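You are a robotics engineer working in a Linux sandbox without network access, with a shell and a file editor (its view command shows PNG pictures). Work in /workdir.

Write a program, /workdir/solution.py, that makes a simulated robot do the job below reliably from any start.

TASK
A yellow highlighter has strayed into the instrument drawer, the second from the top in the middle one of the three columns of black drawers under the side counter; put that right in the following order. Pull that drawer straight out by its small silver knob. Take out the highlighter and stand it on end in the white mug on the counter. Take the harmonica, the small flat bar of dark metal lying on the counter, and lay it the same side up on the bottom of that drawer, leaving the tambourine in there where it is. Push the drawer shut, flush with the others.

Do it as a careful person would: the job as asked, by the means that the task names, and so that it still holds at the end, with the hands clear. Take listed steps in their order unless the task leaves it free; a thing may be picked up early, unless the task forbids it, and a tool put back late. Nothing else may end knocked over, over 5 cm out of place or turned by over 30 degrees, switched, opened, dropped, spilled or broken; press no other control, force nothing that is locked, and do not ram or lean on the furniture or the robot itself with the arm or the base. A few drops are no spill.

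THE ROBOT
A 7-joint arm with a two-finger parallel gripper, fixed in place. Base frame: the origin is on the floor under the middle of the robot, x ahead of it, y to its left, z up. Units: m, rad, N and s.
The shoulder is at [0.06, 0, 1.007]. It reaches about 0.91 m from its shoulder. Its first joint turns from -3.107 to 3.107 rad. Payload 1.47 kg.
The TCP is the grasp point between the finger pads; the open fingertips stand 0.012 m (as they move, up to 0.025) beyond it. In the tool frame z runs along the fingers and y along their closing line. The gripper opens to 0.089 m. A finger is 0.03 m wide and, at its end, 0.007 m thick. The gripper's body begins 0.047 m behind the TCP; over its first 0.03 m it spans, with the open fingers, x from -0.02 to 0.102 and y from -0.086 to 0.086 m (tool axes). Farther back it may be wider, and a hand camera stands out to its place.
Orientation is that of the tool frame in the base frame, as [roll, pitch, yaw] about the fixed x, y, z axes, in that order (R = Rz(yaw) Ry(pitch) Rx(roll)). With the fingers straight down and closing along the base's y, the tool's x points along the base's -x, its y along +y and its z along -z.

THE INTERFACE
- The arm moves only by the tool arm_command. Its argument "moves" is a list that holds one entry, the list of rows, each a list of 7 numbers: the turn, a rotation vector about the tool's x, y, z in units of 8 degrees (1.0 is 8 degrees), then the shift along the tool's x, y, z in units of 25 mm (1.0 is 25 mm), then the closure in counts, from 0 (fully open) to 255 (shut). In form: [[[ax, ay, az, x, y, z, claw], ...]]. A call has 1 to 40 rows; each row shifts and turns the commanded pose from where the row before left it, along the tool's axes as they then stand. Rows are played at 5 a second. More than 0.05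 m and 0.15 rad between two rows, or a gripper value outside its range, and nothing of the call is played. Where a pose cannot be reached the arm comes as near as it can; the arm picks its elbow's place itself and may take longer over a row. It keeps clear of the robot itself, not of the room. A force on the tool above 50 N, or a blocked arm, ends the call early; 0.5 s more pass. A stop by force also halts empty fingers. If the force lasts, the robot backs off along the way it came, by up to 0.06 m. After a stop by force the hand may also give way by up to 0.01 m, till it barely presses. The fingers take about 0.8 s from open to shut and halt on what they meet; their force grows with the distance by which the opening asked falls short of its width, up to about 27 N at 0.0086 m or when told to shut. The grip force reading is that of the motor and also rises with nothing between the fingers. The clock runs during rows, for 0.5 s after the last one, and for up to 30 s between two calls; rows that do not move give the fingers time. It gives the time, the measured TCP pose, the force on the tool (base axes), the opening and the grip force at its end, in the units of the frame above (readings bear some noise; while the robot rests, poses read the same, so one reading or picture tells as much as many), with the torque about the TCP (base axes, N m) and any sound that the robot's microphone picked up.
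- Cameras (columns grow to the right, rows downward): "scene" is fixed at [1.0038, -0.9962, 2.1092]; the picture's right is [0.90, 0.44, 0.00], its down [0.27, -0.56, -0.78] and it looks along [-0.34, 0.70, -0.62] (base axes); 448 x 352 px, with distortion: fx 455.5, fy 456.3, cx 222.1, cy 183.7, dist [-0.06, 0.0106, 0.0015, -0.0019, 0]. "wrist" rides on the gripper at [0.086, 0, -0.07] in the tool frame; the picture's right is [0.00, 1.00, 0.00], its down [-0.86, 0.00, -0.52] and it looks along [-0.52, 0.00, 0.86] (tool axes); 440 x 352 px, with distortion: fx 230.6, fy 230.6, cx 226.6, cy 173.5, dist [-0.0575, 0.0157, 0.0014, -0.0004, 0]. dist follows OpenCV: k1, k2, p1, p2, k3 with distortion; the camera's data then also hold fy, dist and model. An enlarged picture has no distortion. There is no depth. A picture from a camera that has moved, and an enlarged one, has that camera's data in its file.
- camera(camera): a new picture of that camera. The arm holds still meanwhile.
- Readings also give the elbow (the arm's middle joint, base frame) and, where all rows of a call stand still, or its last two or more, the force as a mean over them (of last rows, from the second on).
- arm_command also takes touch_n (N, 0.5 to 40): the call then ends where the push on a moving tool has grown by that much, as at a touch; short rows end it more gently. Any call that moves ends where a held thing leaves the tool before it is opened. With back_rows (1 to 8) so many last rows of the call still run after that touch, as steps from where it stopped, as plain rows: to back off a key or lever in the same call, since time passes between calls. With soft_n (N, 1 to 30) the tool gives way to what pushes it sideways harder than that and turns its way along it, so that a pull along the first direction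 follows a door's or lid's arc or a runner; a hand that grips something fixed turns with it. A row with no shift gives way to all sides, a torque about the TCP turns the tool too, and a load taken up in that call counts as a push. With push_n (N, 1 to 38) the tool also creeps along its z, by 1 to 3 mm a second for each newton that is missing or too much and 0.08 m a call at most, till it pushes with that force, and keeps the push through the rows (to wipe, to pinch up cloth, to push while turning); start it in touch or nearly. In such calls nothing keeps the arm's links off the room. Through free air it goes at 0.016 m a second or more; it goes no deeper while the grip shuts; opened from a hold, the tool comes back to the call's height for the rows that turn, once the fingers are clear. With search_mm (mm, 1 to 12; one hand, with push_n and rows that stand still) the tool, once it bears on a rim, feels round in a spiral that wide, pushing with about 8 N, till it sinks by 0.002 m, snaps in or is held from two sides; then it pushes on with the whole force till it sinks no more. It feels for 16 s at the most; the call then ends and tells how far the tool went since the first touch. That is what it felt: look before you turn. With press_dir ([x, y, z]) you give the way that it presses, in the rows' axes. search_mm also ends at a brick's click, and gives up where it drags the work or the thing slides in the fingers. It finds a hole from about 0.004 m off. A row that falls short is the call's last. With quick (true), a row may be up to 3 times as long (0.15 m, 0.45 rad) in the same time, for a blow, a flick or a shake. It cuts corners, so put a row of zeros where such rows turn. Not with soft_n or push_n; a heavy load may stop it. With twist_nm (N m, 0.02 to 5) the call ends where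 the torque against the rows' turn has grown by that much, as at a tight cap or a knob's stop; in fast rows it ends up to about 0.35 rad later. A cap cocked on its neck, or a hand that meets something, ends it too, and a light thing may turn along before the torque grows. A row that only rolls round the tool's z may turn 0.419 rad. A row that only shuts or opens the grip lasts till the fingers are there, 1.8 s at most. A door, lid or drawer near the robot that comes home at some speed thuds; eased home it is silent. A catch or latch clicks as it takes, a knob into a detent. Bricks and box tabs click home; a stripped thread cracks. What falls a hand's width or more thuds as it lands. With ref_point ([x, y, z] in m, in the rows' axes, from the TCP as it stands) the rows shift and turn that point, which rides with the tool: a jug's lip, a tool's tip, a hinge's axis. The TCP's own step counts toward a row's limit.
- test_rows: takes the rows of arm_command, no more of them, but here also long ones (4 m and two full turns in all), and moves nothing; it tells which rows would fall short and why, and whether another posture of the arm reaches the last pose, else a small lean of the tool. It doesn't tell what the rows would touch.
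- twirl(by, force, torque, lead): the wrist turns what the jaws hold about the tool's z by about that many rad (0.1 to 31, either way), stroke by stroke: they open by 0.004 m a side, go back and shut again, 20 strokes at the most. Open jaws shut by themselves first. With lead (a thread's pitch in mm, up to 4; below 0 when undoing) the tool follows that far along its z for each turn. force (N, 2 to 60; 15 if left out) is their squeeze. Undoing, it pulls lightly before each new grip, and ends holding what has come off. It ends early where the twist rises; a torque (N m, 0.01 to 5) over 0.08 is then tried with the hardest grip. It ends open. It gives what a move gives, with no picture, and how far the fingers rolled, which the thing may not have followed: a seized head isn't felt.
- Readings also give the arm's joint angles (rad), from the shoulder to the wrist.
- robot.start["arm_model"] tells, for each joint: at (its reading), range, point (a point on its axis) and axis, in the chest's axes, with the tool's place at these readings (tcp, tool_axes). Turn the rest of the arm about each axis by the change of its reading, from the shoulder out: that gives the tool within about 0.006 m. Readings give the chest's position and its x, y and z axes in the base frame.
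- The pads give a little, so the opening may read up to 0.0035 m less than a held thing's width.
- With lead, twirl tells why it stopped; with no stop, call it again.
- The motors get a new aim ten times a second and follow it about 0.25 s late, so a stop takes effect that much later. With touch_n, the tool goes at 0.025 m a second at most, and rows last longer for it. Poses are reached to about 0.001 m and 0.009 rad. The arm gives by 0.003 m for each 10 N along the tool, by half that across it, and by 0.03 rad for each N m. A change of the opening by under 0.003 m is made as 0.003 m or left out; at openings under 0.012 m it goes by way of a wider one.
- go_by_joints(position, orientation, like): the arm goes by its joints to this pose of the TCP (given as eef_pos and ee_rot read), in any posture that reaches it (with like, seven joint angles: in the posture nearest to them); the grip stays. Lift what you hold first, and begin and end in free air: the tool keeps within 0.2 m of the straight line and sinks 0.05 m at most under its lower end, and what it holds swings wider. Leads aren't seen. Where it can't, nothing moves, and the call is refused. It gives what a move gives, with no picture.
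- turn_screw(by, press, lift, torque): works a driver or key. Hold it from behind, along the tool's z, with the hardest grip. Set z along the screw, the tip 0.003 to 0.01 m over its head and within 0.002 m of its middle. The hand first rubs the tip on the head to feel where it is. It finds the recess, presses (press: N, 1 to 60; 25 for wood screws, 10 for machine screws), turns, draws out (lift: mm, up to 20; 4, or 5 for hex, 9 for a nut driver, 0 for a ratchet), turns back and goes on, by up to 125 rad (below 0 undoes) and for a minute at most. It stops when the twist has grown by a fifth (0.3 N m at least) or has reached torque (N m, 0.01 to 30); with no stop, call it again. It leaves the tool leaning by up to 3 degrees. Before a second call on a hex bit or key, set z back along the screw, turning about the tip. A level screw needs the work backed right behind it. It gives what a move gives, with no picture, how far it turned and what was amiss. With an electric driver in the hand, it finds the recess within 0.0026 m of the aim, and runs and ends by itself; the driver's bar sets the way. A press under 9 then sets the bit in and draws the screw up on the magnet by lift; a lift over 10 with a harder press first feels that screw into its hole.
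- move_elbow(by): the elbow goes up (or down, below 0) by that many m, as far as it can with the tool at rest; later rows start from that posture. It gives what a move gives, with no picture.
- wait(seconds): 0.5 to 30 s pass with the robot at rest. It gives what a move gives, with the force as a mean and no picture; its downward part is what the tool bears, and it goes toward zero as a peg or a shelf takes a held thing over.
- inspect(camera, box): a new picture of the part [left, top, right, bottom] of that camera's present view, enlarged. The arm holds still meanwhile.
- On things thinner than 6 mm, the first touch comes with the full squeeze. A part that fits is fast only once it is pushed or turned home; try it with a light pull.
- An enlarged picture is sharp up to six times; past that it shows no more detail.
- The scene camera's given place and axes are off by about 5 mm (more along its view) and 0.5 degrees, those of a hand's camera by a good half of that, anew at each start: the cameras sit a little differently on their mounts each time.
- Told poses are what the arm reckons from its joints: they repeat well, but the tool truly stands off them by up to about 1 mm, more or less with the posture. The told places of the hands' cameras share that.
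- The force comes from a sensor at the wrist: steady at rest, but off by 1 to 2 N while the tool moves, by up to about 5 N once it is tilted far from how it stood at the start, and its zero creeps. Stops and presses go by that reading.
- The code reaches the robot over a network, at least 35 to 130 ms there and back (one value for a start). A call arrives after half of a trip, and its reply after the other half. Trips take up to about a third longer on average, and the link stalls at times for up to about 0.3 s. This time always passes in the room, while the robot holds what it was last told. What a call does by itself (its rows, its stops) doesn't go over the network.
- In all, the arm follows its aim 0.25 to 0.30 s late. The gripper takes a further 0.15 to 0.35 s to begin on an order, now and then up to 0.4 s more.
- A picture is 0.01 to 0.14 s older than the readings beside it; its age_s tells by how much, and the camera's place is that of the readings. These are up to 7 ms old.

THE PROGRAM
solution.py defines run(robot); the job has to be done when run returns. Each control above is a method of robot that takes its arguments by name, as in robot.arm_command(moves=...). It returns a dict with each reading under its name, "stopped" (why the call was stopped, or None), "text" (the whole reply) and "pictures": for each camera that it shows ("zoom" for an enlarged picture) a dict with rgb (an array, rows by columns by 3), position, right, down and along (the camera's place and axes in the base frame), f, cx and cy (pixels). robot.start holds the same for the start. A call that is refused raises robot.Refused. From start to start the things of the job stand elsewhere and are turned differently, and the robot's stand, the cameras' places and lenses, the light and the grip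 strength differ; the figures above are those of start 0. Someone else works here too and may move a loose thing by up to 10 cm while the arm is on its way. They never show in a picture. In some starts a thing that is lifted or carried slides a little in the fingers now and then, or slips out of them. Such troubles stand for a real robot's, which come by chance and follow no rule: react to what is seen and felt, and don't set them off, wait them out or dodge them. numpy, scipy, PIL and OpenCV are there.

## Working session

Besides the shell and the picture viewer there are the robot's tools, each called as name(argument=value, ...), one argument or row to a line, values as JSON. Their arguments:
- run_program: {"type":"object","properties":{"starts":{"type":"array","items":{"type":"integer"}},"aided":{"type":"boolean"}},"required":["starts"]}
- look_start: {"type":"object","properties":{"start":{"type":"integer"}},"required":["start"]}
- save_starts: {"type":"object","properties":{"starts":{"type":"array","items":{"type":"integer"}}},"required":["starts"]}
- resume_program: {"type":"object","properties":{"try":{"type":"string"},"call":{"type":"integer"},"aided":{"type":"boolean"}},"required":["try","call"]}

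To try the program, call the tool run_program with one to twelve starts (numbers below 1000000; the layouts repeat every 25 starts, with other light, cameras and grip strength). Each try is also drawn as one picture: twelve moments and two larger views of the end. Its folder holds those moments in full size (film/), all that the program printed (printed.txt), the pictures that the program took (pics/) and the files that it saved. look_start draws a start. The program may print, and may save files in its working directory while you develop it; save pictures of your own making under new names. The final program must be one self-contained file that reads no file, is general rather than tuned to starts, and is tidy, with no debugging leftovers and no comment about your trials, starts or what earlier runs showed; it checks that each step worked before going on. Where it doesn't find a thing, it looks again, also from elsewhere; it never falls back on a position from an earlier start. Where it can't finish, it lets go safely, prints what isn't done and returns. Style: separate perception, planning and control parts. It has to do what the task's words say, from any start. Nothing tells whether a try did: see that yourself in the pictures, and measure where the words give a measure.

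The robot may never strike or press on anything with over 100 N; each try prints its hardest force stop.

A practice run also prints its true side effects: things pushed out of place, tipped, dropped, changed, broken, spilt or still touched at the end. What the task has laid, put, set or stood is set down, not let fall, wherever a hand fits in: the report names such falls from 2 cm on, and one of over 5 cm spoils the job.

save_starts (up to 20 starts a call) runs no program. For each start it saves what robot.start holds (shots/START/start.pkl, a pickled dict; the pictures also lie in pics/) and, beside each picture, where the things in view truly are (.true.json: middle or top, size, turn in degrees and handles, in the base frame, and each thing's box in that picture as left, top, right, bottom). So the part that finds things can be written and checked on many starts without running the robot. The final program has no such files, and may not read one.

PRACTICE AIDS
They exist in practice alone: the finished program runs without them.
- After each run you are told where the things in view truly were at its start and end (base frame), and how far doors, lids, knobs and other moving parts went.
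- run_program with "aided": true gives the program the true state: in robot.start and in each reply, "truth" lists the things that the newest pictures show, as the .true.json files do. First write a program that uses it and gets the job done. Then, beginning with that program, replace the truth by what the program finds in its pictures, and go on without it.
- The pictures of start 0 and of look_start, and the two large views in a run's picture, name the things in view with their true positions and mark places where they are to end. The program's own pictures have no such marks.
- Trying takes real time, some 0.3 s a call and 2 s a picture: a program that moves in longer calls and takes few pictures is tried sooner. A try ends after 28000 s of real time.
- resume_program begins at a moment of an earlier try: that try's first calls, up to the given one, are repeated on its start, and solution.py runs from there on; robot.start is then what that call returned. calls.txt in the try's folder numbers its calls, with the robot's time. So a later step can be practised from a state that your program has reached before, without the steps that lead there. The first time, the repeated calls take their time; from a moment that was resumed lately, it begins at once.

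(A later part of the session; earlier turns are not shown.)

```bash
cd /workdir; sed -n 1,420p src/p2_plan.py
```

```text
# ======================================================================================
# Planning
# ======================================================================================

def ball_chain(start, end, radius, spacing=None):
    """Balls (x, y, z, radius) that fill a rod."""
    start, end = np.asarray(start, float), np.asarray(end, float)
    count = 1 + int(np.ceil(np.linalg.norm(end - start) / (spacing or radius)))
    return [(*point, radius) for point in np.linspace(start, end, count)]


def fingertip_reach(opening):
    """How far the fingertips stand beyond the TCP; the fingers swing on links."""
    return np.interp(opening, (0, 0.019, 0.037, 0.054, 0.072, 0.089),
                     (0.0237, 0.0247, 0.0242, 0.0222, 0.018, 0.012))


def finger_balls(opening):
    """The two fingers with their links, as balls in the tool frame."""
    tip, half = fingertip_reach(opening), opening / 2
    link_y = np.interp(opening, (0, 0.037, 0.089), (0.046, 0.063, 0.080))
    link_z = np.interp(opening, (0, 0.037, 0.089), (-0.044, -0.050, -0.068))
    balls = []
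    for side in (-1, 1):
        for x in (-0.0125, 0.0125):
            y = side * (half + 0.0035)
            balls += ball_chain((x, y, tip - 0.0035), (x, y, tip - 0.037), 0.0036, 0.009)
        y = side * (half + 0.007)
        balls += ball_chain((0, y, tip - 0.014), (0, y, tip - 0.036), 0.008)
        knuckle = (0, side * (half + 0.011), tip - 0.047)
        balls += [(x, *knuckle[1:], 0.008) for x in (-0.008, 0.008)]
        balls += ball_chain(knuckle, (0, side * link_y, link_z), 0.009, 0.012)[1:]
    return np.array(balls)


def palm_balls():
    """The gripper's body, the block on its back and the camera, as balls in the tool frame."""
    balls = ball_chain((0, -0.034, -0.066), (0, 0.034, -0.066), 0.0245)
    balls += ball_chain((0, -0.025, -0.095), (0, 0.025, -0.095), 0.031)
    balls += ball_chain((0, -0.014, -0.132), (0, 0.014, -0.132), 0.037)
    balls += [(0, 0, -0.168, 0.041), (0, -0.042, -0.165, 0.012)]
    balls += [(-0.04, 0, z, 0.022) for z in (-0.094, -0.11)]
    balls += [(0.093, 0, -0.083, 0.02)] + ball_chain((0.045, 0, -0.118), (0.07, 0, -0.1), 0.01, 0.013)
    return np.array(balls)


class Kinematics:
    """The arm's joints and the balls that cover its links; works on many postures at once."""

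    # (joint that carries it, from, to, radius), in the chest's axes with all joints at zero
    LINKS = (
        (1, (0.06, 0.087, 0.0), (0.06, 0.087, 0.11), 0.053),
        (2, (0.06, 0.0, 0.12), (0.06, 0.0, 0.22), 0.052),
        (2, (0.08, 0.0, 0.26), (0.1125, 0.0, 0.293), 0.053),
        (3, (0.1125, -0.08, 0.293), (0.035, -0.08, 0.38), 0.05),
        (3, (0.035, -0.03, 0.39), (0.035, 0.0, 0.48), 0.048),
        (4, (0.035, -0.015, 0.52), (0.035, -0.065, 0.575), 0.046),
        (4, (0.035, -0.065, 0.61), (0.035, -0.06, 0.6355), 0.044),
        (5, (0.035, 0.0, 0.6355), (-0.041, 0.0, 0.6355), 0.046),
        (5, (-0.041, 0.0, 0.66), (-0.041, 0.0, 0.69), 0.043),
        (5, (0.0, 0.0, 0.675), (0.0, 0.0, 0.675), 0.035),
    )

    def __init__(self, start):
        model = start["arm_model"]
        self.low, self.high = np.array(model["range"]).T
        self.chest = pose(start["chest position"])
        axes, points, undo = [], [], np.eye(4)
        for axis, point, angle in zip(unit(model["axis"]), np.array(model["point"]), model["at"]):
            axes.append(undo[:3, :3] @ axis)
            points.append(apply(undo, point))
            back = turn(axis, -angle)
            undo = undo @ pose(point - back @ point, back)
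        self.axes, self.points = np.array(axes), np.array(points)
        self.crosses = np.array([np.cross(np.eye(3), axis) for axis in self.axes])
        tool_axes = Rotation.from_matrix(np.array(model["tool_axes"]).T).as_matrix()
        self.tool = undo @ pose(model["tcp"], tool_axes)
        balls = [(joint, ball) for joint, *rod in self.LINKS for ball in ball_chain(*rod)]
        self.ball_joints = np.array([joint for joint, _ in balls])
        self.balls = np.array([ball for _, ball in balls])
        self.place_base(np.eye(4))

    def place_base(self, base):
        """Says where the robot's base frame lies in the working frame."""
        self.base = base
        self.root = base @ self.chest

    def links(self, postures):
        angles = np.atleast_2d(postures)[:, :, None, None]
        rotations = (np.eye(3) + np.sin(angles) * self.crosses
                     + (1 - np.cos(angles)) * (self.crosses @ self.crosses))
        frames = np.zeros((len(angles), 7, 4, 4))
        frames[..., :3, :3], frames[..., 3, 3] = rotations, 1
        frames[..., :3, 3] = self.points - np.einsum("njab,jb->nja", rotations, self.points)
        frames[:, 0] = self.root @ frames[:, 0]
        for joint in range(1, 7):
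            frames[:, joint] = frames[:, joint - 1] @ frames[:, joint]
        return frames

    def tcp(self, postures):
        return self.links(postures)[:, 6] @ self.tool

    def solve(self, targets, seeds, rounds=30):
        """The postures nearest the seeds that reach the targets, and which of them do."""
        postures = np.array(np.atleast_2d(seeds), float)
        for _ in range(rounds + 1):
            frames = self.links(postures)
            tool = frames[:, 6] @ self.tool
            rotation = targets[..., :3, :3] @ tool[:, :3, :3].transpose(0, 2, 1)
            error = np.hstack([targets[..., :3, 3] - tool[:, :3, 3],
                               0.3 * Rotation.from_matrix(rotation).as_rotvec()])
            reached = np.linalg.norm(error, axis=1) < 3e-4
            if reached.all():
                break
            axes = np.einsum("njab,jb->nja", frames[..., :3, :3], self.axes)
            points = np.einsum("njab,jb->nja", frames[..., :3, :3], self.points) + frames[..., :3, 3]
            jacobian = np.concatenate([np.cross(axes, tool[:, None, :3, 3] - points), 0.3 * axes], 2)
            gram = jacobian.transpose(0, 2, 1) @ jacobian + 2e-4 * np.eye(6)
            step = (jacobian @ np.linalg.solve(gram, error[..., None]))[..., 0]
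            step /= np.maximum(1, np.abs(step).max(1, keepdims=True) / 0.4)
            postures = np.clip(postures + step * ~reached[:, None], self.low, self.high)
        return postures, reached


class Solids:
    """A set of upright boxes, rods and upright rings that tells how far points are from it."""

    def __init__(self, boxes=(), rods=(), rings=()):
        self.boxes, self.rods, self.rings = list(boxes), list(rods), list(rings)

    def __add__(self, other):
        return Solids(self.boxes + other.boxes, self.rods + other.rods, self.rings + other.rings)

    def padded(self, by):
        return Solids([(centre, half + by, yaw) for centre, half, yaw in self.boxes],
                      [(start, end, radius + by) for start, end, radius in self.rods],
                      [(centre, radius, wall + by, height + by) for centre, radius, wall, height in self.rings])

    @staticmethod
    def box(xs, ys, zs):
        spans = np.array([xs, ys, zs], float)
        return Solids(boxes=[(spans.mean(1), np.ptp(spans, axis=1) / 2, 0.0)])

    @staticmethod
    def turned_box(centre, size, yaw):
        return Solids(boxes=[(np.asarray(centre, float), np.asarray(size) / 2, yaw)])

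    @staticmethod
    def rod(radius, *points):
        points = np.array(points, float)
        return Solids(rods=[(a, b, radius) for a, b in zip(points, points[1:])])

    @staticmethod
    def ring(centre, radii, zs):
        middle = np.array([centre[0], centre[1], np.mean(zs)])
        return Solids(rings=[(middle, np.mean(radii), np.ptp(radii) / 2, np.ptp(zs) / 2)])

    def distance(self, points):
        x, y, z = np.moveaxis(np.asarray(points, np.float32), -1, 0).copy()
        nearest = np.full(x.shape, np.inf, np.float32)

        def meet(*overs):
            outside = np.sqrt(sum(np.maximum(over, 0) ** 2 for over in overs))
            np.minimum(nearest, outside + np.minimum(np.maximum.reduce(overs), 0), out=nearest)

        for centre, half, yaw in self.boxes:
            (cx, cy, cz), (hx, hy, hz) = centre.tolist(), half.tolist()
            u, v = x - cx, y - cy
            if yaw:
                cos, sin = float(np.cos(yaw)), float(np.sin(yaw))
                u, v = cos * u + sin * v, cos * v - sin * u
            meet(np.abs(u) - hx, np.abs(v) - hy, np.abs(z - cz) - hz)
        for centre, radius, half_wall, half_height in self.rings:
            cx, cy, cz = centre.tolist()
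            meet(np.abs(np.hypot(x - cx, y - cy) - float(radius)) - float(half_wall),
                 np.abs(z - cz) - float(half_height))
        for start, end, radius in self.rods:
            (ax, ay, az), (dx, dy, dz) = start.tolist(), (end - start).tolist()
            u, v, w = x - ax, y - ay, z - az
            t = np.clip((u * dx + v * dy + w * dz) / (dx * dx + dy * dy + dz * dz), 0, 1)
            gap = np.sqrt((u - t * dx) ** 2 + (v - t * dy) ** 2 + (w - t * dz) ** 2) - float(radius)
            np.minimum(nearest, gap, out=nearest)
        return nearest


def stand_solids():
    """The robot's plate, column and camera mast, in the base frame."""
    return (Solids.box((-0.15, 0.17), (-0.145, 0.215), (0.685, 0.74))
            + Solids.rod(0.1, (0, 0, 0), (0, 0, 0.62))
            + Solids.rod(0.032, (-0.095, 0.16, 0.74), (-0.09, 0.18, 1.45))
            + Solids.rod(0.085, (-0.06, 0.17, 1.5), (-0.05, 0.19, 1.52)))


def furniture_solids():
    """The cabinet, the walls and what stands and hangs by the counter's free stretch."""
    boom_foot, boom_top, boom_knee = (0.315, 0.549, 0.9), (0.226, 0.441, 1.508), (0.011, 0.09, 1.213)
    solids = (Solids.box((FRONT_X, 1), (-1.5, 0.6), (0, COUNTER_Z))
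              + Solids.box((COUNTER_X[0], 1), (-1.5, 1), (COUNTER_Z - 0.036, COUNTER_Z))
              + Solids.box((COUNTER_X[1], 1), (-2, 2), (0, 3))
              + Solids.box((-2, 2), (0.81, 2), (0, 3))
              + Solids.ring((0.076, -0.035), (0, 0.07), (1.04, 1.145))  # neck of the jug
              + Solids.rod(0.02, boom_foot, boom_top, boom_knee)
              + Solids.rod(0.028, boom_knee, (-0.03, -0.14, 1.285))
              + Solids.rod(0.018, boom_knee, (-0.025, -0.055, 1.2), (-0.11, -0.26, 1.24))
              + Solids.rod(0.075, (-0.035, -0.19, 1.2), (-0.04, -0.22, 1.38)))  # microphone
    for spans in COUNTER_THINGS:
        solids += Solids.box(*spans)
    for y, z in itertools.product((-COLUMN_PITCH, 0, COLUMN_PITCH), KNOB_HEIGHTS[:3]):
        if (y, z) != (0, KNOB_Z):
            solids += Solids.rod(0.009, (0, y, z), (FRONT_X, y, z))
    return solids


def drawer_solids(out):
    """The knob, front, sides and bottom of the instrument drawer when it is out so far."""
    front, inside, bottom, rim = FRONT_X - out, DRAWER_INSIDE_X[0] - out, 0.488, 0.634
    solids = (Solids.rod(0.009, (-out, 0, KNOB_Z), (front, 0, KNOB_Z))
              + Solids.box((front, front + 0.019), (-0.197, 0.197), (bottom, 0.664))
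              + Solids.box((front, inside), (-0.19, 0.19), (bottom, rim))
              + Solids.box((front, 0.3), (-0.19, 0.19), (bottom, DRAWER_FLOOR_Z)))
    for side in (-1, 1):
        solids += Solids.box((front, 0.3), (side * DRAWER_HALF_WIDTH, side * 0.19), (bottom, rim))
    return solids


def mug_solids(mug):
    """The mug's wall and handle, a little enlarged."""
    heights = (COUNTER_Z, COUNTER_Z + MUG_HEIGHT + 0.001)
    length = MUG_HANDLE_REACH + 0.004 - MUG_RADIUS
    middle = mug.foot + level(mug.handle_yaw) * (MUG_RADIUS + length / 2) + Z * 0.05
    return (Solids.ring(mug.foot, (MUG_RADIUS - MUG_WALL - 0.003, MUG_RADIUS + 0.003), heights)
            + Solids.turned_box(middle, (length, 0.024, 0.08), mug.handle_yaw))


@dataclass
class World:
    """What is known of the things that move. Where one is not known, all of its room is kept off."""
    out: float = 0.0  # how far the drawer is out
    mug: Mug = None
    mug_filled: bool = False
    tambourine: np.ndarray = None
    bars: dict = field(default_factory=dict)  # the lying bars by their kind

    @property
    def knob(self):
        return np.array([-self.out, 0, KNOB_Z])

    @property
    def mug_top(self):
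        return COUNTER_Z + (MUG_FLOOR + HIGHLIGHTER_SIZE[0] if self.mug_filled else MUG_HEIGHT) + 0.004

    def counter_room(self):
        """All the room that the mug may take up, wherever it stands."""
        return Solids.box(*np.transpose(FREE_COUNTER), (COUNTER_Z, self.mug_top))

    def solids(self, with_drawer=True):
        solids = furniture_solids() + (mug_solids(self.mug) if self.mug else self.counter_room())
        if self.mug and self.mug_filled:
            solids += Solids.ring(self.mug.foot, (0, self.mug.spread), (COUNTER_Z + 0.02, self.mug_top))
        for bar in self.bars.values():
            solids += Solids.turned_box(bar.centre, np.add(bar.size, (0.006, 0.006, 0)), bar.yaw)
        if not with_drawer:
            return solids
        heights = (DRAWER_FLOOR_Z, DRAWER_FLOOR_Z + TAMBOURINE_HEIGHT + 0.002)
        if self.tambourine is None:
            solids += Solids.box((DRAWER_INSIDE_X[0] - self.out, 0.3), (-0.19, 0.19), heights)
        else:
            solids += Solids.ring(self.tambourine, (0, TAMBOURINE_RADIUS + 0.004), heights)
        return solids + drawer_solids(self.out)

    def setting_for(self, load):
        """The setting for putting a load down, with room for the fingers to let go."""
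        others = {kind: bar for kind, bar in self.bars.items() if kind is not load.kind}
        return Setting(replace(self, bars=others).solids(), load.kind.size[1] + RELEASE_PLAY, load)


@dataclass
class Load:
    """A bar in the hand."""
    kind: Kind
    held: np.ndarray  # its frame in the tool frame

    def balls(self):
        radius = min(self.kind.size) / 2
        spans = [side - 2 * radius for side in self.kind.size]
        centres = grid(*[np.linspace(-span / 2, span / 2, 1 + int(np.ceil(span / 1.5 / radius))) for span in spans])
        return np.column_stack([apply(self.held, centres), np.full(len(centres), radius)])

    def upended(self):
        """The same load, told as a thing whose bottom is the end that points away from the hand."""
        pitch = turn(Y, -np.sign(self.held[2, 0]) * np.pi / 2)
        return Load(replace(self.kind, size=self.kind.size[::-1]), self.held @ pose((0, 0, 0), pitch))


@dataclass
class Setting:
    """What a move has to keep clear of, and the state of the hand while it is made."""
    room: Solids
    opening: float
    load: Load = None


@dataclass
class Way:
    """One way to do a step: straight moves through a chain of poses, and how little it is liked."""
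    chain: list
    cost: float = 0.0
    detail: object = None


@dataclass
class Stop:
    """A posture on a route that is being searched for, with the poses that lead to it."""
    posture: np.ndarray
    poses: list
    cost: float
    pick: int  # which of the chosen ways it heads for
    shoots: int = 0  # how many moves have been tried from it


class Planner:
    """Chooses postures and routes that keep the whole arm off the room and off itself."""

    LINK_MARGIN, PALM_MARGIN, LOAD_MARGIN = 0.012, 0.003, 0.01
    SELF_MARGIN, TRANSIT_MARGIN = 0.02, 0.018
    LIMIT_MARGIN = 0.12
    ROUTE_ROUNDS = 70
    WRIST_BACK, WRIST_OFFSET, ARM_STRETCH = 0.247, 0.076, 0.649

    def __init__(self, kinematics):
        self.kinematics = kinematics
        self.stand = stand_solids()
        self.trunk = Solids.rod(0.062, (0.06, 0, 0.76), (0.06, 0, 1.0))
        self.palm = palm_balls()
        self.random = np.random.default_rng(0)

    def hand_balls(self, setting, load_margin=0):
        parts = [self.palm + (0, 0, 0, self.PALM_MARGIN), finger_balls(setting.opening)]
        return np.vstack(parts + [setting.load.balls() + (0, 0, 0, load_margin)] if setting.load else parts)

    def hand_room(self, tools, setting, load_margin=0):
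        """The least gap between the hand and the room, for each pose of the tool."""
        balls = self.hand_balls(setting, load_margin)
        tools = np.asarray(tools)
        centres = balls[:, :3] @ tools[:, :3, :3].transpose(0, 2, 1) + tools[:, None, :3, 3]
        return (setting.room.distance(centres) - balls[:, 3]).min(1)

    def arm_room(self, postures, setting):
        """The least gap, beyond the margins, of the links to the room and of the robot to itself."""
        arm = self.kinematics
        frames = arm.links(postures)
        carriers = frames[:, arm.ball_joints]
        links = np.einsum("nkab,kb->nka", carriers[..., :3, :3], arm.balls[:, :3]) + carriers[..., :3, 3]
        gap = (setting.room.distance(links) - arm.balls[:, 3]).min(1) - self.LINK_MARGIN

        hand = self.hand_balls(setting)
        hand = np.vstack([hand[:len(self.palm)], hand[len(self.palm)::4] + (0, 0, 0, 0.008)])
        tools = frames[:, 6] @ arm.tool
        hand_centres = hand[:, :3] @ tools[:, :3, :3].transpose(0, 2, 1) + tools[:, None, :3, 3]
        centres = np.concatenate([links, hand_centres], 1)
        radii = np.concatenate([arm.balls[:, 3], hand[:, 3]])
        joints = np.concatenate([arm.ball_joints, np.full(len(hand), 6)])
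        in_base = apply(np.linalg.inv(arm.base), centres)
        own = (self.stand.distance(in_base) - radii).min(1)
        own = np.minimum(own, (self.trunk.distance(in_base[:, joints > 2]) - radii[joints > 2]).min(1))
        for near, far, allowance in ((joints <= 2, joints >= 4, 0), (joints == 4, joints == 6, 0.015)):
            apart = np.linalg.norm(centres[:, near, None] - centres[:, None, far], axis=-1)
            own = np.minimum(own, (apart - radii[near, None] - radii[far]).min((1, 2)) + allowance)
        return np.minimum(gap, own - self.SELF_MARGIN)

    def room(self, postures, setting):
        return np.minimum(self.arm_room(postures, setting),
                          self.hand_room(self.kinematics.tcp(postures), setting))

    def seeds(self, target, count):
        """Postures with the elbow up, spread round the bearing of a target."""
        place = apply(np.linalg.inv(self.kinematics.root), target[:3, 3])
        seeds = self.random.uniform((-1.6, -0.9, -1.6, 0.5, -3, -1, -3), (1.6, 1.5, 1.6, 2.4, 3, 2.4, 3),
                                    (count, 7))
        seeds[:, 0] += np.arctan2(place[1], place[0] - 0.06)
        return np.clip(seeds, self.kinematics.low, self.kinematics.high)

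    def strain(self, postures):
        """How awkward postures are: near a joint's end, stretched out, or with the elbow down."""
        arm = self.kinematics
        spare = np.minimum(postures - arm.low, arm.high - postures)
        cost = (np.maximum(0, 1 - spare / 0.45) ** 2).sum(1)
        cost += 10.0 * (spare.min(1) < self.LIMIT_MARGIN)
        cost += np.maximum(0, 1 - (postures[:, 3] - 0.4) / 0.35) ** 2
        return cost + 0.15 * np.maximum(0, np.abs(postures[:, 2]) - 0.9) ** 2

    def follow(self, postures, targets, spare):
        """Plays a straight move from each posture to its target, the way the arm does.

        spare(postures) tells how much room they have beyond what they need. Gives the last
        postures and a cost for each move, which is infinite where it is blocked or out of reach.
        """
        postures = np.array(np.atleast_2d(postures))
        starts = self.kinematics.tcp(postures)
        shifts = targets[..., :3, 3] - starts[:, :3, 3]
        turns = Rotation.from_matrix(targets[..., :3, :3] @ starts[:, :3, :3].transpose(0, 2, 1)).as_rotvec()
        counts = np.ceil(np.maximum(np.linalg.norm(shifts, axis=1) / 0.03,
                                    np.linalg.norm(turns, axis=1) / 0.12) + 1e-9)
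        costs = np.zeros(len(postures))
        for row in itertools.count(1):
            live = np.flatnonzero((row <= counts) & np.isfinite(costs))
            if not len(live):
                return postures, costs
            share, aims = row / counts[live, None], starts[live]
            aims[:, :3, 3] += share * shifts[live]
            aims[:, :3, :3] = Rotation.from_rotvec(share * turns[live]).as_matrix() @ aims[:, :3, :3]
            moved, reached = self.kinematics.solve(aims, postures[live], 8)
            room, strain = spare(moved), self.strain(moved)
            good = (reached & (np.abs(moved - postures[live]).max(1) < 0.4) & (room > 0)
                    & (strain < np.maximum(10, self.strain(postures[live]))))
            cost = strain + 2 * np.maximum(0, 1 - room / 0.03) ** 2
            costs[live] = np.where(good, np.maximum(costs[live], cost), np.inf)
            postures[live] = moved

    def follow_chain(self, postures, chains, setting):
```

```bash
cd /workdir; sed -n 420,790p src/p2_plan.py
```

```text
    def follow_chain(self, postures, chains, setting):
        """The cost of going on from each posture through its chain, with the hand's room left out."""
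        postures, costs = np.array(np.atleast_2d(postures)), np.zeros(len(np.atleast_2d(postures)))
        chains = np.broadcast_to(chains, (len(postures), *np.shape(chains)[-3:]))
        for corner in range(chains.shape[1]):
            live = np.isfinite(costs)
            if live.any():
                postures[live], cost = self.follow(postures[live], chains[live, corner],
                                                   lambda moved: self.arm_room(moved, setting))
                costs[live] = np.maximum(costs[live], cost)
        return costs

    def postures_for(self, chain, setting, near, count=60):
        """Postures to begin a chain of straight moves in, as (cost, posture), the best first."""
        seeds = np.vstack([near, self.seeds(chain[0], count)])
        postures, reached = self.kinematics.solve(chain[0], seeds)
        postures = postures[reached]
        if not len(postures):
            return []
        costs = self.follow_chain(postures, chain, setting) + 0.15 * np.linalg.norm(postures - near, axis=1)
        return [(costs[i], postures[i]) for i in np.argsort(costs) if costs[i] < 10]

    def wrist_fits(self, tools, setting):
        """A quick test for each pose of the tool: the wrist is in reach and clear of the room."""
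        tools = np.asarray(tools)
        wrists = tools[:, :3, 3] - self.WRIST_BACK * tools[:, :3, 2]
        offsets = wrists - apply(self.kinematics.root, self.kinematics.points[1])
        along = np.einsum("na,na->n", offsets, tools[:, :3, 2])
        across = np.sqrt(np.maximum(0, (offsets ** 2).sum(1) - along ** 2))
        return ((np.hypot(along, across - self.WRIST_OFFSET) < self.ARM_STRETCH)
                & (setting.room.distance(wrists) > 0.046 + self.LINK_MARGIN))

    def hand_fits(self, ways, setting):
        """The ways in which the hand touches nothing, the tight ones made dearer, the best first.

        The room at the sides is judged a little higher up, where the ground does not count.
        """
        if not ways:
            return []
        corners = np.array([way.chain for way in ways]).reshape(-1, 4, 4)
        good = self.wrist_fits(corners, setting)
        good[good] = self.hand_room(corners[good], setting) > 0
        fitting = []
        for way in itertools.compress(ways, good.reshape(len(ways), -1).all(1)):
            poses = np.array(way.chain[:1] + [between for start, end in zip(way.chain, way.chain[1:])
                                              for between in poses_between(start, end, 0.012, 0.1)])
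            raised = pose(Z * (0.012 + self.LOAD_MARGIN * bool(setting.load))) @ poses
            beside = self.hand_room(raised, setting, self.LOAD_MARGIN).min()
            if beside > 0 and self.hand_room(poses, setting).min() > 0:
                tightness = 3 * max(0, 1 - beside / 0.012) ** 2
                fitting.append(replace(way, cost=way.cost + tightness))
        return sorted(fitting, key=lambda way: way.cost)

    def choices(self, ways, setting, near, wanted=None, enough=10):
        """(way, posture to begin it in) for the wanted ways that the arm can go, the best first."""
        found, count = [], 0
        for way in itertools.islice(filter(wanted, self.hand_fits(ways, setting)), 150):
            postures = self.postures_for(way.chain, setting, near)[:6]
            found += [(way.cost + cost, way, posture) for cost, posture in postures]
            count += bool(postures)
            if count >= enough or (found and way.cost > min(cost for cost, _, _ in found)):
                break
        return [(way, posture) for _, way, posture in sorted(found, key=lambda entry: entry[0])]

    def transit_spare(self, start, goals, setting):
        """The room that postures have to spare on a route; less is asked for near its two ends."""
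        arm = self.kinematics
        ends = np.concatenate([arm.tcp(start), goals])
        marks = np.array([(0, 0, 0), (0.09, 0, -0.08), (0, 0, -0.15)])
        end_marks = marks @ ends[:, :3, :3].transpose(0, 2, 1) + ends[:, None, :3, 3]
        floors = np.zeros(len(ends))
        floors[0] = min(0, self.room(start, setting)[0]) - 0.001

        def spare(postures):
            tools = arm.tcp(postures)
            now = marks @ tools[:, :3, :3].transpose(0, 2, 1) + tools[:, None, :3, 3]
            away = np.linalg.norm(now[:, None] - end_marks, axis=-1).max(2)
            needed = np.minimum(self.TRANSIT_MARGIN, (floors + 0.15 * away).min(1))
            return self.room(postures, setting) - needed

        return spare

    def route(self, start, choices, setting, transit, places=()):
        """Clear straight moves to the beginning of one of the chosen ways, as (way, poses), or None.

        The setting holds for the way, transit for getting there. The tool passes near the places,
        if some are given. The search grows a tree of stops, and heads for a way from each new one.
        """
        chains = np.array([way.chain for way, _ in choices])
        goals = np.array([posture for _, posture in choices])
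        spare = self.transit_spare(start, chains[:, 0], transit)
        fresh = [Stop(start, [], 0.0, pick) for pick in range(len(choices))]
        tree, best, least = [], None, np.inf
        for number in range(self.ROUTE_ROUNDS):
            tree += fresh
            if last := [stop for stop in fresh if len(stop.poses) >= len(places)]:
                picks = [stop.pick for stop in last]
                for end in self.move_on(last, chains[picks, 0], spare, chains[picks], setting):
                    if end.cost + choices[end.pick][0].cost < least:
                        best, least = (choices[end.pick][0], end.poses), end.cost + choices[end.pick][0].cost
            if least < choices[0][0].cost + 1.5 + 0.4 * number:
                break
            merits = np.array([stop.cost + 0.6 * np.linalg.norm(goals[stop.pick] - stop.posture)
                               + 0.03 * stop.shoots - 1.5 * min(len(stop.poses), len(places)) for stop in tree])
            odds = np.exp((merits.min() - merits) / 0.4)
            parents = [tree[i] for i in self.random.choice(len(tree), 80, p=odds / odds.sum())]
            looseness = self.random.uniform(0.2, min(1.4, 0.4 + 0.2 * number), len(parents))
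            fresh = self.move_on(parents, self.next_stops(parents, goals, places, looseness), spare)
        return best

    def next_stops(self, stops, goals, places, looseness):
        """A random pose to go to from each stop: part of the way to its goal, in the open or at a place."""
        noise, looseness = self.random.normal, looseness[:, None]
        postures = np.array([stop.posture for stop in stops])
        left = np.array([len(places) - len(stop.poses) for stop in stops])
        pace = self.random.uniform(0.1, 0.7, looseness.shape) / np.maximum(1, left[:, None])
        pace = np.minimum(1, pace * np.exp(noise(0, 0.6 * looseness, postures.shape)))
        targets = self.kinematics.tcp(postures + pace * (goals[[stop.pick for stop in stops]] - postures)
                                      + noise(0, 0.35 * looseness, postures.shape))
        pull = self.random.uniform(0, looseness).clip(0, 1)
        spots = targets[:, :3, 3] + pull * (self.random.uniform(*OPEN_SPACE, (len(stops), 3)) - targets[:, :3, 3])
        for index in np.flatnonzero(left > 0):
            spots[index] = places[-left[index]] + noise(0, 0.02 * looseness[index], 3)
        targets[:, :3, 3] = spots
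        return targets

    def move_on(self, stops, targets, spare, chains=None, setting=None):
        """The new stops that clear moves to the targets lead to; with chains, those must go on from there."""
        postures = np.array([stop.posture for stop in stops])
        moved, costs = self.follow(postures, targets, spare)
        costs = 0.4 * costs + 0.1 * np.linalg.norm(moved - postures, axis=1)
        clear = np.isfinite(costs)
        if chains is not None and clear.any():
            costs[clear] += self.follow_chain(moved[clear], chains[clear], setting)
        for stop in stops:
            stop.shoots += 1
        return [Stop(posture, stop.poses + [target], stop.cost + cost, stop.pick)
                for stop, target, posture, cost in zip(stops, targets, moved, costs) if cost < np.inf]

    def still_clear(self, posture, poses, way, setting, transit):
        """Whether the rest of a route, and the way after it, can be gone from this posture."""
        spare = self.transit_spare(posture, np.array(way.chain[:1]), transit)
        for target in poses:
            posture, cost = self.follow(posture, target, lambda moved: spare(moved) + 0.005)
            if cost[0] == np.inf:
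                return False
        return self.follow_chain(posture, way.chain, setting)[0] < np.inf

    def onward(self, posture, ways, setting):
        """The best of the ways that begin close by and can be gone from this posture, or None."""
        here = self.kinematics.tcp(posture)[0]
        close = []
        for way in ways:
            distance, angle = gap_between(here, way.chain[0])
            if distance < 0.03 and angle < 0.3:
                close.append(replace(way, cost=way.cost + 30 * distance + 5 * angle))
        return next((way for way in self.hand_fits(close, setting)
                     if self.follow_chain(posture, way.chain, setting)[0] < np.inf), None)


@dataclass(frozen=True)
class Surface:
    """A level place where bars lie."""
    area: tuple  # two opposite corners
    ground: float
    looks: tuple  # where to view it from, as the arguments of look_ways
    lay_area: tuple
    lay_turns: int  # how many headings a bar may be laid in
    lay_from: float  # the height that a bar is lowered from


COUNTER = Surface(FREE_COUNTER, COUNTER_Z,
                  (((0.14, 0.27, 0.9), 0.2, 0.7, 0.38), ((0.14, 0.25, 0.9), -0.8, 0.7, 0.36),
                   ((0.16, 0.3, 0.9), -0.3, 0.35, 0.36), ((0.2, 0.38, 0.9), 0.7, 0.6, 0.36),
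                   ((0.08, 0.15, 0.9), -1.4, 0.6, 0.33), ((0.27, 0.22, 0.9), -0.3, 0.9, 0.38)),
                  ((0.06, 0.18), (0.165, 0.45)), 8, 0.06)
DRAWER = Surface(((-0.2, -0.165), (0.08, 0.165)), DRAWER_FLOOR_Z,
                 (((-0.085, 0.05, 0.504), 0, 0.4, 0.33), ((-0.085, 0.05, 0.504), np.pi, 0.08, 0.33),
                  ((0.0, 0.05, 0.504), 0, 0.6, 0.3), ((-0.1, -0.08, 0.504), -1.5, 0.3, 0.3),
                  ((-0.1, 0.08, 0.504), 1.5, 0.3, 0.3)),
                 ((-0.17, -0.135), (-0.02, 0.135)), 4, 0.15)


def surface_under(tool):
    return COUNTER if tool[2, 3] > COUNTER_Z and tool[0, 3] > -0.1 else DRAWER


def carry_places(start, end):
    """Places on the way between drawer and counter that keep a load over one of the two."""
    if start[2, 3] < COUNTER_Z < end[2, 3]:
        return np.array([(-0.14, 0.11, 0.78), (-0.14, 0.14, 0.95), (-0.07, 0.17, 1.1)])
    if end[2, 3] < COUNTER_Z < start[2, 3]:
        return np.array([(-0.05, 0.17, 1.0), (-0.12, 0.14, 0.96), (-0.12, 0.11, 0.8)])
    return ()


def front_ways():
    """Poses in the open from which the hand camera sees the grid of knobs."""
    return [Way([pose((x, y, 0.9), hand_axes(0, lean))], 10 * np.hypot(x + 0.25, y - 0.02) + 3 * abs(lean - 0.5))
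            for x, y, lean in itertools.product((-0.25, -0.2), (0.02, -0.06, 0.1), (0.5, 0.3))]


def look_ways(target, heading, slant, distance):
    """Poses from which the hand camera sees a target above the fingers, best from the given side.

    The slant is the angle of the line of sight from straight down.
    """
    sight = unit((-0.37, 0, 0.93))
    ways = []
    for swing, tilt, stretch in itertools.product((0, -0.25, 0.25, -0.5, 0.5, -0.9, 0.9),
                                                  (0, -0.15, 0.15, 0.3, 0.5), (1, 0.85, 1.2)):
        axes = hand_axes(heading + swing, slant + tilt - np.arctan2(-sight[0], sight[2]))
        place = target - axes @ (HAND_CAMERA + sight * distance * stretch)
        ways.append(Way([pose(place, axes)], 2 * abs(swing) + 3 * abs(tilt) + 3 * abs(stretch - 1)))
    return ways


KNOB_APPROACHES = tuple(itertools.product((0, -0.27, 0.27), (0.55, 0.7, 0.85, 1.0, 1.2, 1.4)))


def knob_ways(knob, travel, approaches):
    """Ways to take the knob from its sides and slide it along x: before, on, slid, off.

    Their detail is the approach, which is the fingers' heading and lean.
    """
    ways = []
    for heading, lean in approaches:
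        axes = hand_axes(heading, lean)
        grasp = pose(knob - axes[:, 2] * 0.013 + axes[:, 0] * 0.003, axes)
        slid, back = shifted(grasp, X * travel), -axes[:, 2] * 0.06
        ways.append(Way([shifted(grasp, back), grasp, slid, shifted(slid, back)],
                        abs(lean - 0.8) + 2 * abs(heading), (heading, lean)))
    return ways


def grasp_ways(bar, skew, holds):
    """Ways down to a lying bar, to take it by its sides; their detail is its frame in the tool frame.

    A hold is (lean, place, cost): the fingers lean along the bar, and the pads take it so far from its
    middle, both away from the camera. A hand that comes askew turns the bar square as it shuts.
    """
    ways = []
    for heading, twist, (lean, along, cost) in itertools.product((bar.yaw, bar.yaw + np.pi), {-skew, skew}, holds):
        pinch, ahead = bar.centre + level(heading) * along, level(heading + twist)
        rise = 0.0015 + fingertip_reach(bar.size[1]) * np.cos(lean) + PAD_HALF_WIDTH * abs(np.sin(lean))
        rise -= bar.size[2] / 2
        grasp = pose(pinch + rise * (Z - ahead * np.tan(lean)), hand_axes(heading + twist, lean))
        square = Bar(pinch - ahead * along, bar.yaw + twist, bar.size)
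        ways.append(Way([shifted(grasp, -grasp[:3, 2] * 0.07 + Z * 0.01), grasp], cost,
                        np.linalg.inv(grasp) @ square.frame))
    return ways


# Holds on a bar's middle, best upright; and on the highlighter's end, leaning toward its other end.
MIDDLE_HOLDS = [(lean, along, 2.5 * abs(lean) + 50 * abs(along))
                for lean in np.linspace(-1, 1, 11) for along in (0, -0.015, 0.015, -0.03, 0.03)]
END_HOLDS = [(side * lean, side * (inset - HIGHLIGHTER_SIZE[0] / 2),
              3 * abs(lean - 0.15) + 60 * (inset - 0.016) + (side > 0))
             for side in (-1, 1) for lean in (0.05, 0.1, 0.15, 0.2) for inset in (0.016, 0.02)]
STEEP_HOLDS = [(side * lean, -side * along, 2.5 * abs(lean - 0.8) + 20 * along)
               for side in (-1, 1) for lean in (0.6, 0.8, 1.0) for along in (0, 0.015)]
GRASP_STYLES = ((0, 0.02), (0, 0.01), (0.35, 0.032), (0.6, 0.047), (0.8, 0.06))  # (skew, play of the fingers)


def standing_grasp_ways(centre, facing):
    """Ways to take the harmonica that stands on end, such that the cover with this facing is its top."""
    standing = pose(centre, np.column_stack([Z, np.cross(facing, Z), facing]))
    return [replace(way, chain=[standing @ tool for tool in way.chain])
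            for way in grasp_ways(Bar(np.zeros(3), 0, HARMONICA_SIZE), 0, STEEP_HOLDS)]


def mug_ways(mug, held):
    """Ways to stand the held highlighter in the mug: a look at it, over it, and nearly down in it.

    Their detail is the tool's pose when the highlighter stands.
    """
    if held[:3, 0] @ held[:3, 3] < 0:
        held = held @ pose((0, 0, 0), turn(Z, np.pi))  # so that its x points to the free end
    centre = mug.foot + Z * (MUG_FLOOR + HIGHLIGHTER_SIZE[0] / 2)
    ways = []
    for heading in np.radians(np.arange(-120, 61, 12)):
        stand = pose(centre, np.column_stack([-Z, level(heading - np.pi / 2), -level(heading)])) @ np.linalg.inv(held)
        over = shifted(stand, Z * (MUG_HEIGHT - MUG_FLOOR + 0.022))
        camera_below = stand[2, 0] < 0
        for (lean, back), short in itertools.product(((0.65, 0.04), (0.8, 0.07)), (0.003, 0.009, 0.015)):
            axes = hand_axes(heading, lean) if camera_below else hand_axes(heading + np.pi, 0.4 - lean)
            look = pose(mug.foot + Z * (over[2, 3] - COUNTER_Z) - level(heading) * back, axes)
            ways.append(Way([look, over, shifted(stand, Z * short)],
                            0.2 * abs(heading + 0.3) + (lean - 0.65) + 300 * (short - 0.003), stand))
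    return ways


def lay_ways(load, surface):
    """Ways to lay a held bar down, best near the middle of a surface; their detail is the lying bar."""
    size, middle = load.kind.size, np.mean(surface.lay_area, axis=0)
    ways = []
    for x, y, yaw in grid(*spots_in(surface.lay_area, 0.015), np.arange(0, 1, 1 / surface.lay_turns) * 2 * np.pi):
        bar = Bar(np.array([x, y, surface.ground + size[2] / 2]), yaw, size)
        lay = bar.frame @ np.linalg.inv(load.held)
        ways.append(Way([shifted(lay, Z * surface.lay_from), shifted(lay, Z * 0.003)],
                        2 * abs(x - middle[0]) + 0.5 * abs(y - middle[1]), bar))
    return ways


def press_ways(bar):
    """Ways down onto a bar's top with the edge of the shut fingertips."""
    ways = []
    for heading, lean, along in itertools.product(np.radians(np.arange(-100, 101, 20)),
                                                  (-0.9, -0.6, -0.3, 0.3, 0.6, 0.9), (0, -0.035, 0.035)):
        axes = hand_axes(heading + np.pi * (lean < 0), lean)
        edge = (np.sign(lean) * PAD_HALF_WIDTH, 0, fingertip_reach(0))
        press = pose(apply(bar.frame, (along, 0, bar.size[2] / 2)) - axes @ edge, axes)
        ways.append(Way([shifted(press, Z * 0.04), press], 0.3 * abs(lean) + 30 * abs(along)))
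    return ways


def clear_slides(bar, room):
    """Clear tracks for sliding a bar over the counter, straight or sideways first; the shortest first.

    A track is the bar's shift at its bend and at its end.
    """
    rim = apply(bar.frame, grid(np.linspace(-0.5, 0.5, 7), (-0.5, 0.5), [0.5]) * bar.size)
    needed = min(0.01, room.distance(rim).min() - 0.002)
    tracks = []
    for end in grid(*spots_in(SLIDING_ROOM, 0.03), [bar.centre[2]]) - bar.centre:
        for bend in (end / 2, end * Y):
            shifts = np.vstack([np.linspace(0, bend, 12), np.linspace(bend, end, 12)])
            if room.distance(rim + shifts[:, None]).min() > needed:
                tracks.append((bend, end))
                break
    return sorted(tracks, key=lambda track: np.linalg.norm(track[1]))


class Errand:
    """A bar that is to go somewhere. Tells which holds on it serve for that, and where it offers one."""

    def __init__(self, planner, world, kind, holds, final_ways):
        self.planner, self.world, self.kind, self.holds, self.final_ways = planner, world, kind, holds, final_ways
        self.verdicts = {}

    def can_go(self, ways, setting, wanted=None):
        return bool(self.planner.choices(ways, setting, np.zeros(7), wanted, enough=1))

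    def serves(self, grasp):
        """Whether the bar can be brought to its goal after this way of taking it."""
        key = (grasp.detail.round(3) + 0.0).tobytes()
        if key not in self.verdicts:
            load = Load(self.kind, grasp.detail)
            self.verdicts[key] = self.can_go(self.final_ways(load), self.world.setting_for(load))
        return self.verdicts[key]

    def offers_hold(self, bar):
        """Whether the bar can be taken in a way that serves once it lies like this."""
        setting = Setting(self.world.solids(), self.kind.size[1] + 0.04)
        return self.can_go(grasp_ways(bar, 0, self.holds), setting, self.serves)

    def drag_ways(self, bar, setting):
        """Ways to draw the bar under the shut fingertips to where it offers a hold: over, on, bend, end, off."""
        presses = [way for way in self.planner.hand_fits(press_ways(bar), setting) if self.can_go([way], setting)]
        tracks = (track for track in clear_slides(bar, setting.room)
                  if self.offers_hold(replace(bar, centre=bar.centre + track[1])))
        return [Way(press.chain + [shifted(press.chain[1], shift) for shift in (bend, end, end + Z * 0.04)],
                    press.cost + 10 * np.linalg.norm(end))
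                for bend, end in itertools.islice(tracks, 16) for press in presses[:30]]
```

```bash
cd /workdir; cat src/p3_control.py
```

```text
# ======================================================================================
# Control
# ======================================================================================

class Arm:
    """Moves the arm and reads its senses, all in the cabinet frame."""

    TURN_UNIT, SHIFT_UNIT, ROWS_PER_CALL = np.radians(8), 0.025, 40
    EMPTY = 0.007  # shut fingers that are closer than this hold nothing

    def __init__(self, robot):
        self.robot = robot
        self.kinematics = Kinematics(robot.start)
        self.reading = robot.start
        self.claw = 0
        self.load = None

    @property
    def base(self):
        return self.kinematics.base

    @property
    def tool(self):
        axes = Rotation.from_euler("xyz", self.reading["ee_rot"]).as_matrix()
        return self.base @ pose(self.reading["eef_pos"], axes)

    @property
    def posture(self):
        return np.array(self.reading["joint angles"])

    @property
    def force(self):
        return self.base[:3, :3] @ self.reading["force"]

    @property
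    def opening(self):
        return self.reading["width"]

    def play(self, rows, **options):
        """Plays rows; tells why the arm stopped early, if it did. Raises Slip where the load is lost."""
        for first in range(0, len(rows), self.ROWS_PER_CALL):
            part = [[float(value) for value in row] for row in rows[first:first + self.ROWS_PER_CALL]]
            self.reading = self.robot.arm_command(moves=[part], **options)
            trace(self, self.reading)  #DEV
            stopped = self.reading["stopped"]
            if stopped and self.load and self.opening < self.load.kind.size[1] - 0.003:
                self.reading = self.robot.wait(seconds=1)
            if self.load and self.opening < self.EMPTY:
                kind, self.load = self.load.kind, None
                raise Slip(f"the {kind.name} slipped from the fingers")
            if stopped:
                return stopped
        return None

    def glide(self, *targets, step=0.025, swing=0.1, **options):
        """Moves the tool straight through the targets; tells why it stopped early, if it did."""
        rows, here = [], self.tool
        for target in targets:
            for there in poses_between(here, target, step, swing):
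                change = np.linalg.inv(here) @ there
                rotation = Rotation.from_matrix(change[:3, :3]).as_rotvec()
                rows.append([*rotation / self.TURN_UNIT, *change[:3, 3] / self.SHIFT_UNIT, self.claw])
                here = there
        return self.play(rows, **options)

    def feel(self, target, touch, step=0.005):
        """Moves slowly toward a target; tells whether something stopped the tool twice at one place."""
        last = None
        for _ in range(6):
            if not self.glide(target, step=step, touch_n=touch):
                return False
            if last is not None and gap_between(last, self.tool)[0] < 0.002:
                break
            last, step = self.tool, min(step, 0.0015)
        return True

    def set_opening(self, opening):
        claw = int(round(255 * np.clip(1 - opening / FULL_OPENING, 0, 1)))
        if claw != self.claw:
            self.claw = claw
            self.play([[0, 0, 0, 0, 0, 0, claw]])

    def grip(self, width):
        """Shuts the fingers; tells whether they hold something of this width."""
        self.set_opening(0)
        return abs(self.opening - width) < 0.0045

    def release(self):
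        width, self.load = self.opening, None
        self.set_opening(width + RELEASE_PLAY)


class Eyes:
    """Takes pictures with the hand camera and turns them into views."""

    def __init__(self, arm):
        self.arm = arm
        self.picture = arm.robot.start["pictures"]["wrist"]
        self.mount = np.linalg.inv(arm.tool) @ self.camera_pose(self.picture)
        self.offset = np.zeros(3)

    @staticmethod
    def camera_pose(picture):
        return pose(picture["position"], np.column_stack([picture["right"], picture["down"], picture["along"]]))

    def snap(self):
        reply = self.arm.robot.camera(camera="wrist")
        keep(self.arm, reply, self)  #DEV
        self.picture = reply["pictures"]["wrist"]

    def look(self):
        self.snap()
        return self.view()

    def view(self, picture=None):
        """The newest picture in the cabinet frame, with the fingers and their load left out."""
        tool = self.arm.tool
        view = View(picture or self.picture, self.arm.base, tool[:3, :3] @ self.offset)
        parts = np.split(finger_balls(self.arm.opening), 2) + ([self.arm.load.balls()] if self.arm.load else [])
        for balls in parts:
            view.hide_balls(np.column_stack([apply(tool, balls[:, :3]), balls[:, 3] + 0.002]))
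        return view

    def hand_view(self):
        """The newest picture in the tool frame."""
        return View(self.picture, self.mount @ np.linalg.inv(self.camera_pose(self.picture)), self.offset)

    def zoom(self, point, reach):
        """An enlarged view that reaches so far round a point."""
        view = self.view()
        middle, half = view.pixels(point), np.array([1.25, 1]) * reach / view.pixel_size(point)
        box = (*np.clip(middle - half, 0, view.size - 20), *np.clip(middle + half, 20, view.size))
        reply = self.arm.robot.inspect(camera="wrist", box=[int(side) for side in box])
        keep(self.arm, reply, self)  #DEV
        return self.view(reply["pictures"]["zoom"])

    def calibrate(self):
        """Finds where the camera truly sits from the newest picture, which shows wide-open fingers."""
        self.offset = self.offset + camera_offset([self.hand_view()])


class Pilot:
    """Takes the arm along planned routes, and plans again where it strays from one."""

    def __init__(self, arm, world):
        self.arm, self.world = arm, world
        self.planner = Planner(arm.kinematics)

    def setting(self):
        return Setting(self.world.solids(), self.arm.opening, self.arm.load)

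    def choices(self, ways, setting, **options):
        return self.planner.choices(ways, setting, self.arm.posture, **options)

    def reach(self, ways, setting=None, transit=None, **options):
        """Goes to the beginning of the best of some ways and gives that way; None if it gets to none.

        The setting holds on the way itself, transit for getting there; both default to how things are.
        """
        setting = setting or self.setting()
        return self.go(self.choices(ways, setting, **options), setting, transit)

    def go(self, choices, setting, transit=None):
        log('go', len(choices), sys._getframe(1).f_code.co_name, sys._getframe(2).f_code.co_name)  #DEV
        if not choices:
            return None
        arm, planner = self.arm, self.planner
        transit = transit or self.setting()
        wary = replace(transit, room=transit.room + self.world.counter_room())
        if planner.room(np.array([arm.posture, choices[0][1]]), wary).min() > 0.005:
            transit = wary
        places = carry_places(arm.tool, choices[0][0].chain[0]) if arm.load else ()
        for _ in range(6):
            route = len(places) and planner.route(arm.posture, choices, setting, transit, places)
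            route, places = route or planner.route(arm.posture, choices, setting, transit), ()
            log(' route', route and (len(route[1]), round(route[0].cost, 2)), 'cpu', round(time.process_time(), 1))  #DEV
            if not route:
                break
            way, poses = route
            while not arm.glide(poses.pop(0)) and planner.still_clear(arm.posture, poses, way, setting, transit):
                if not poses:
                    return way
        return None

    def onward(self, ways, setting):
        return self.planner.onward(self.arm.posture, ways, setting)
```

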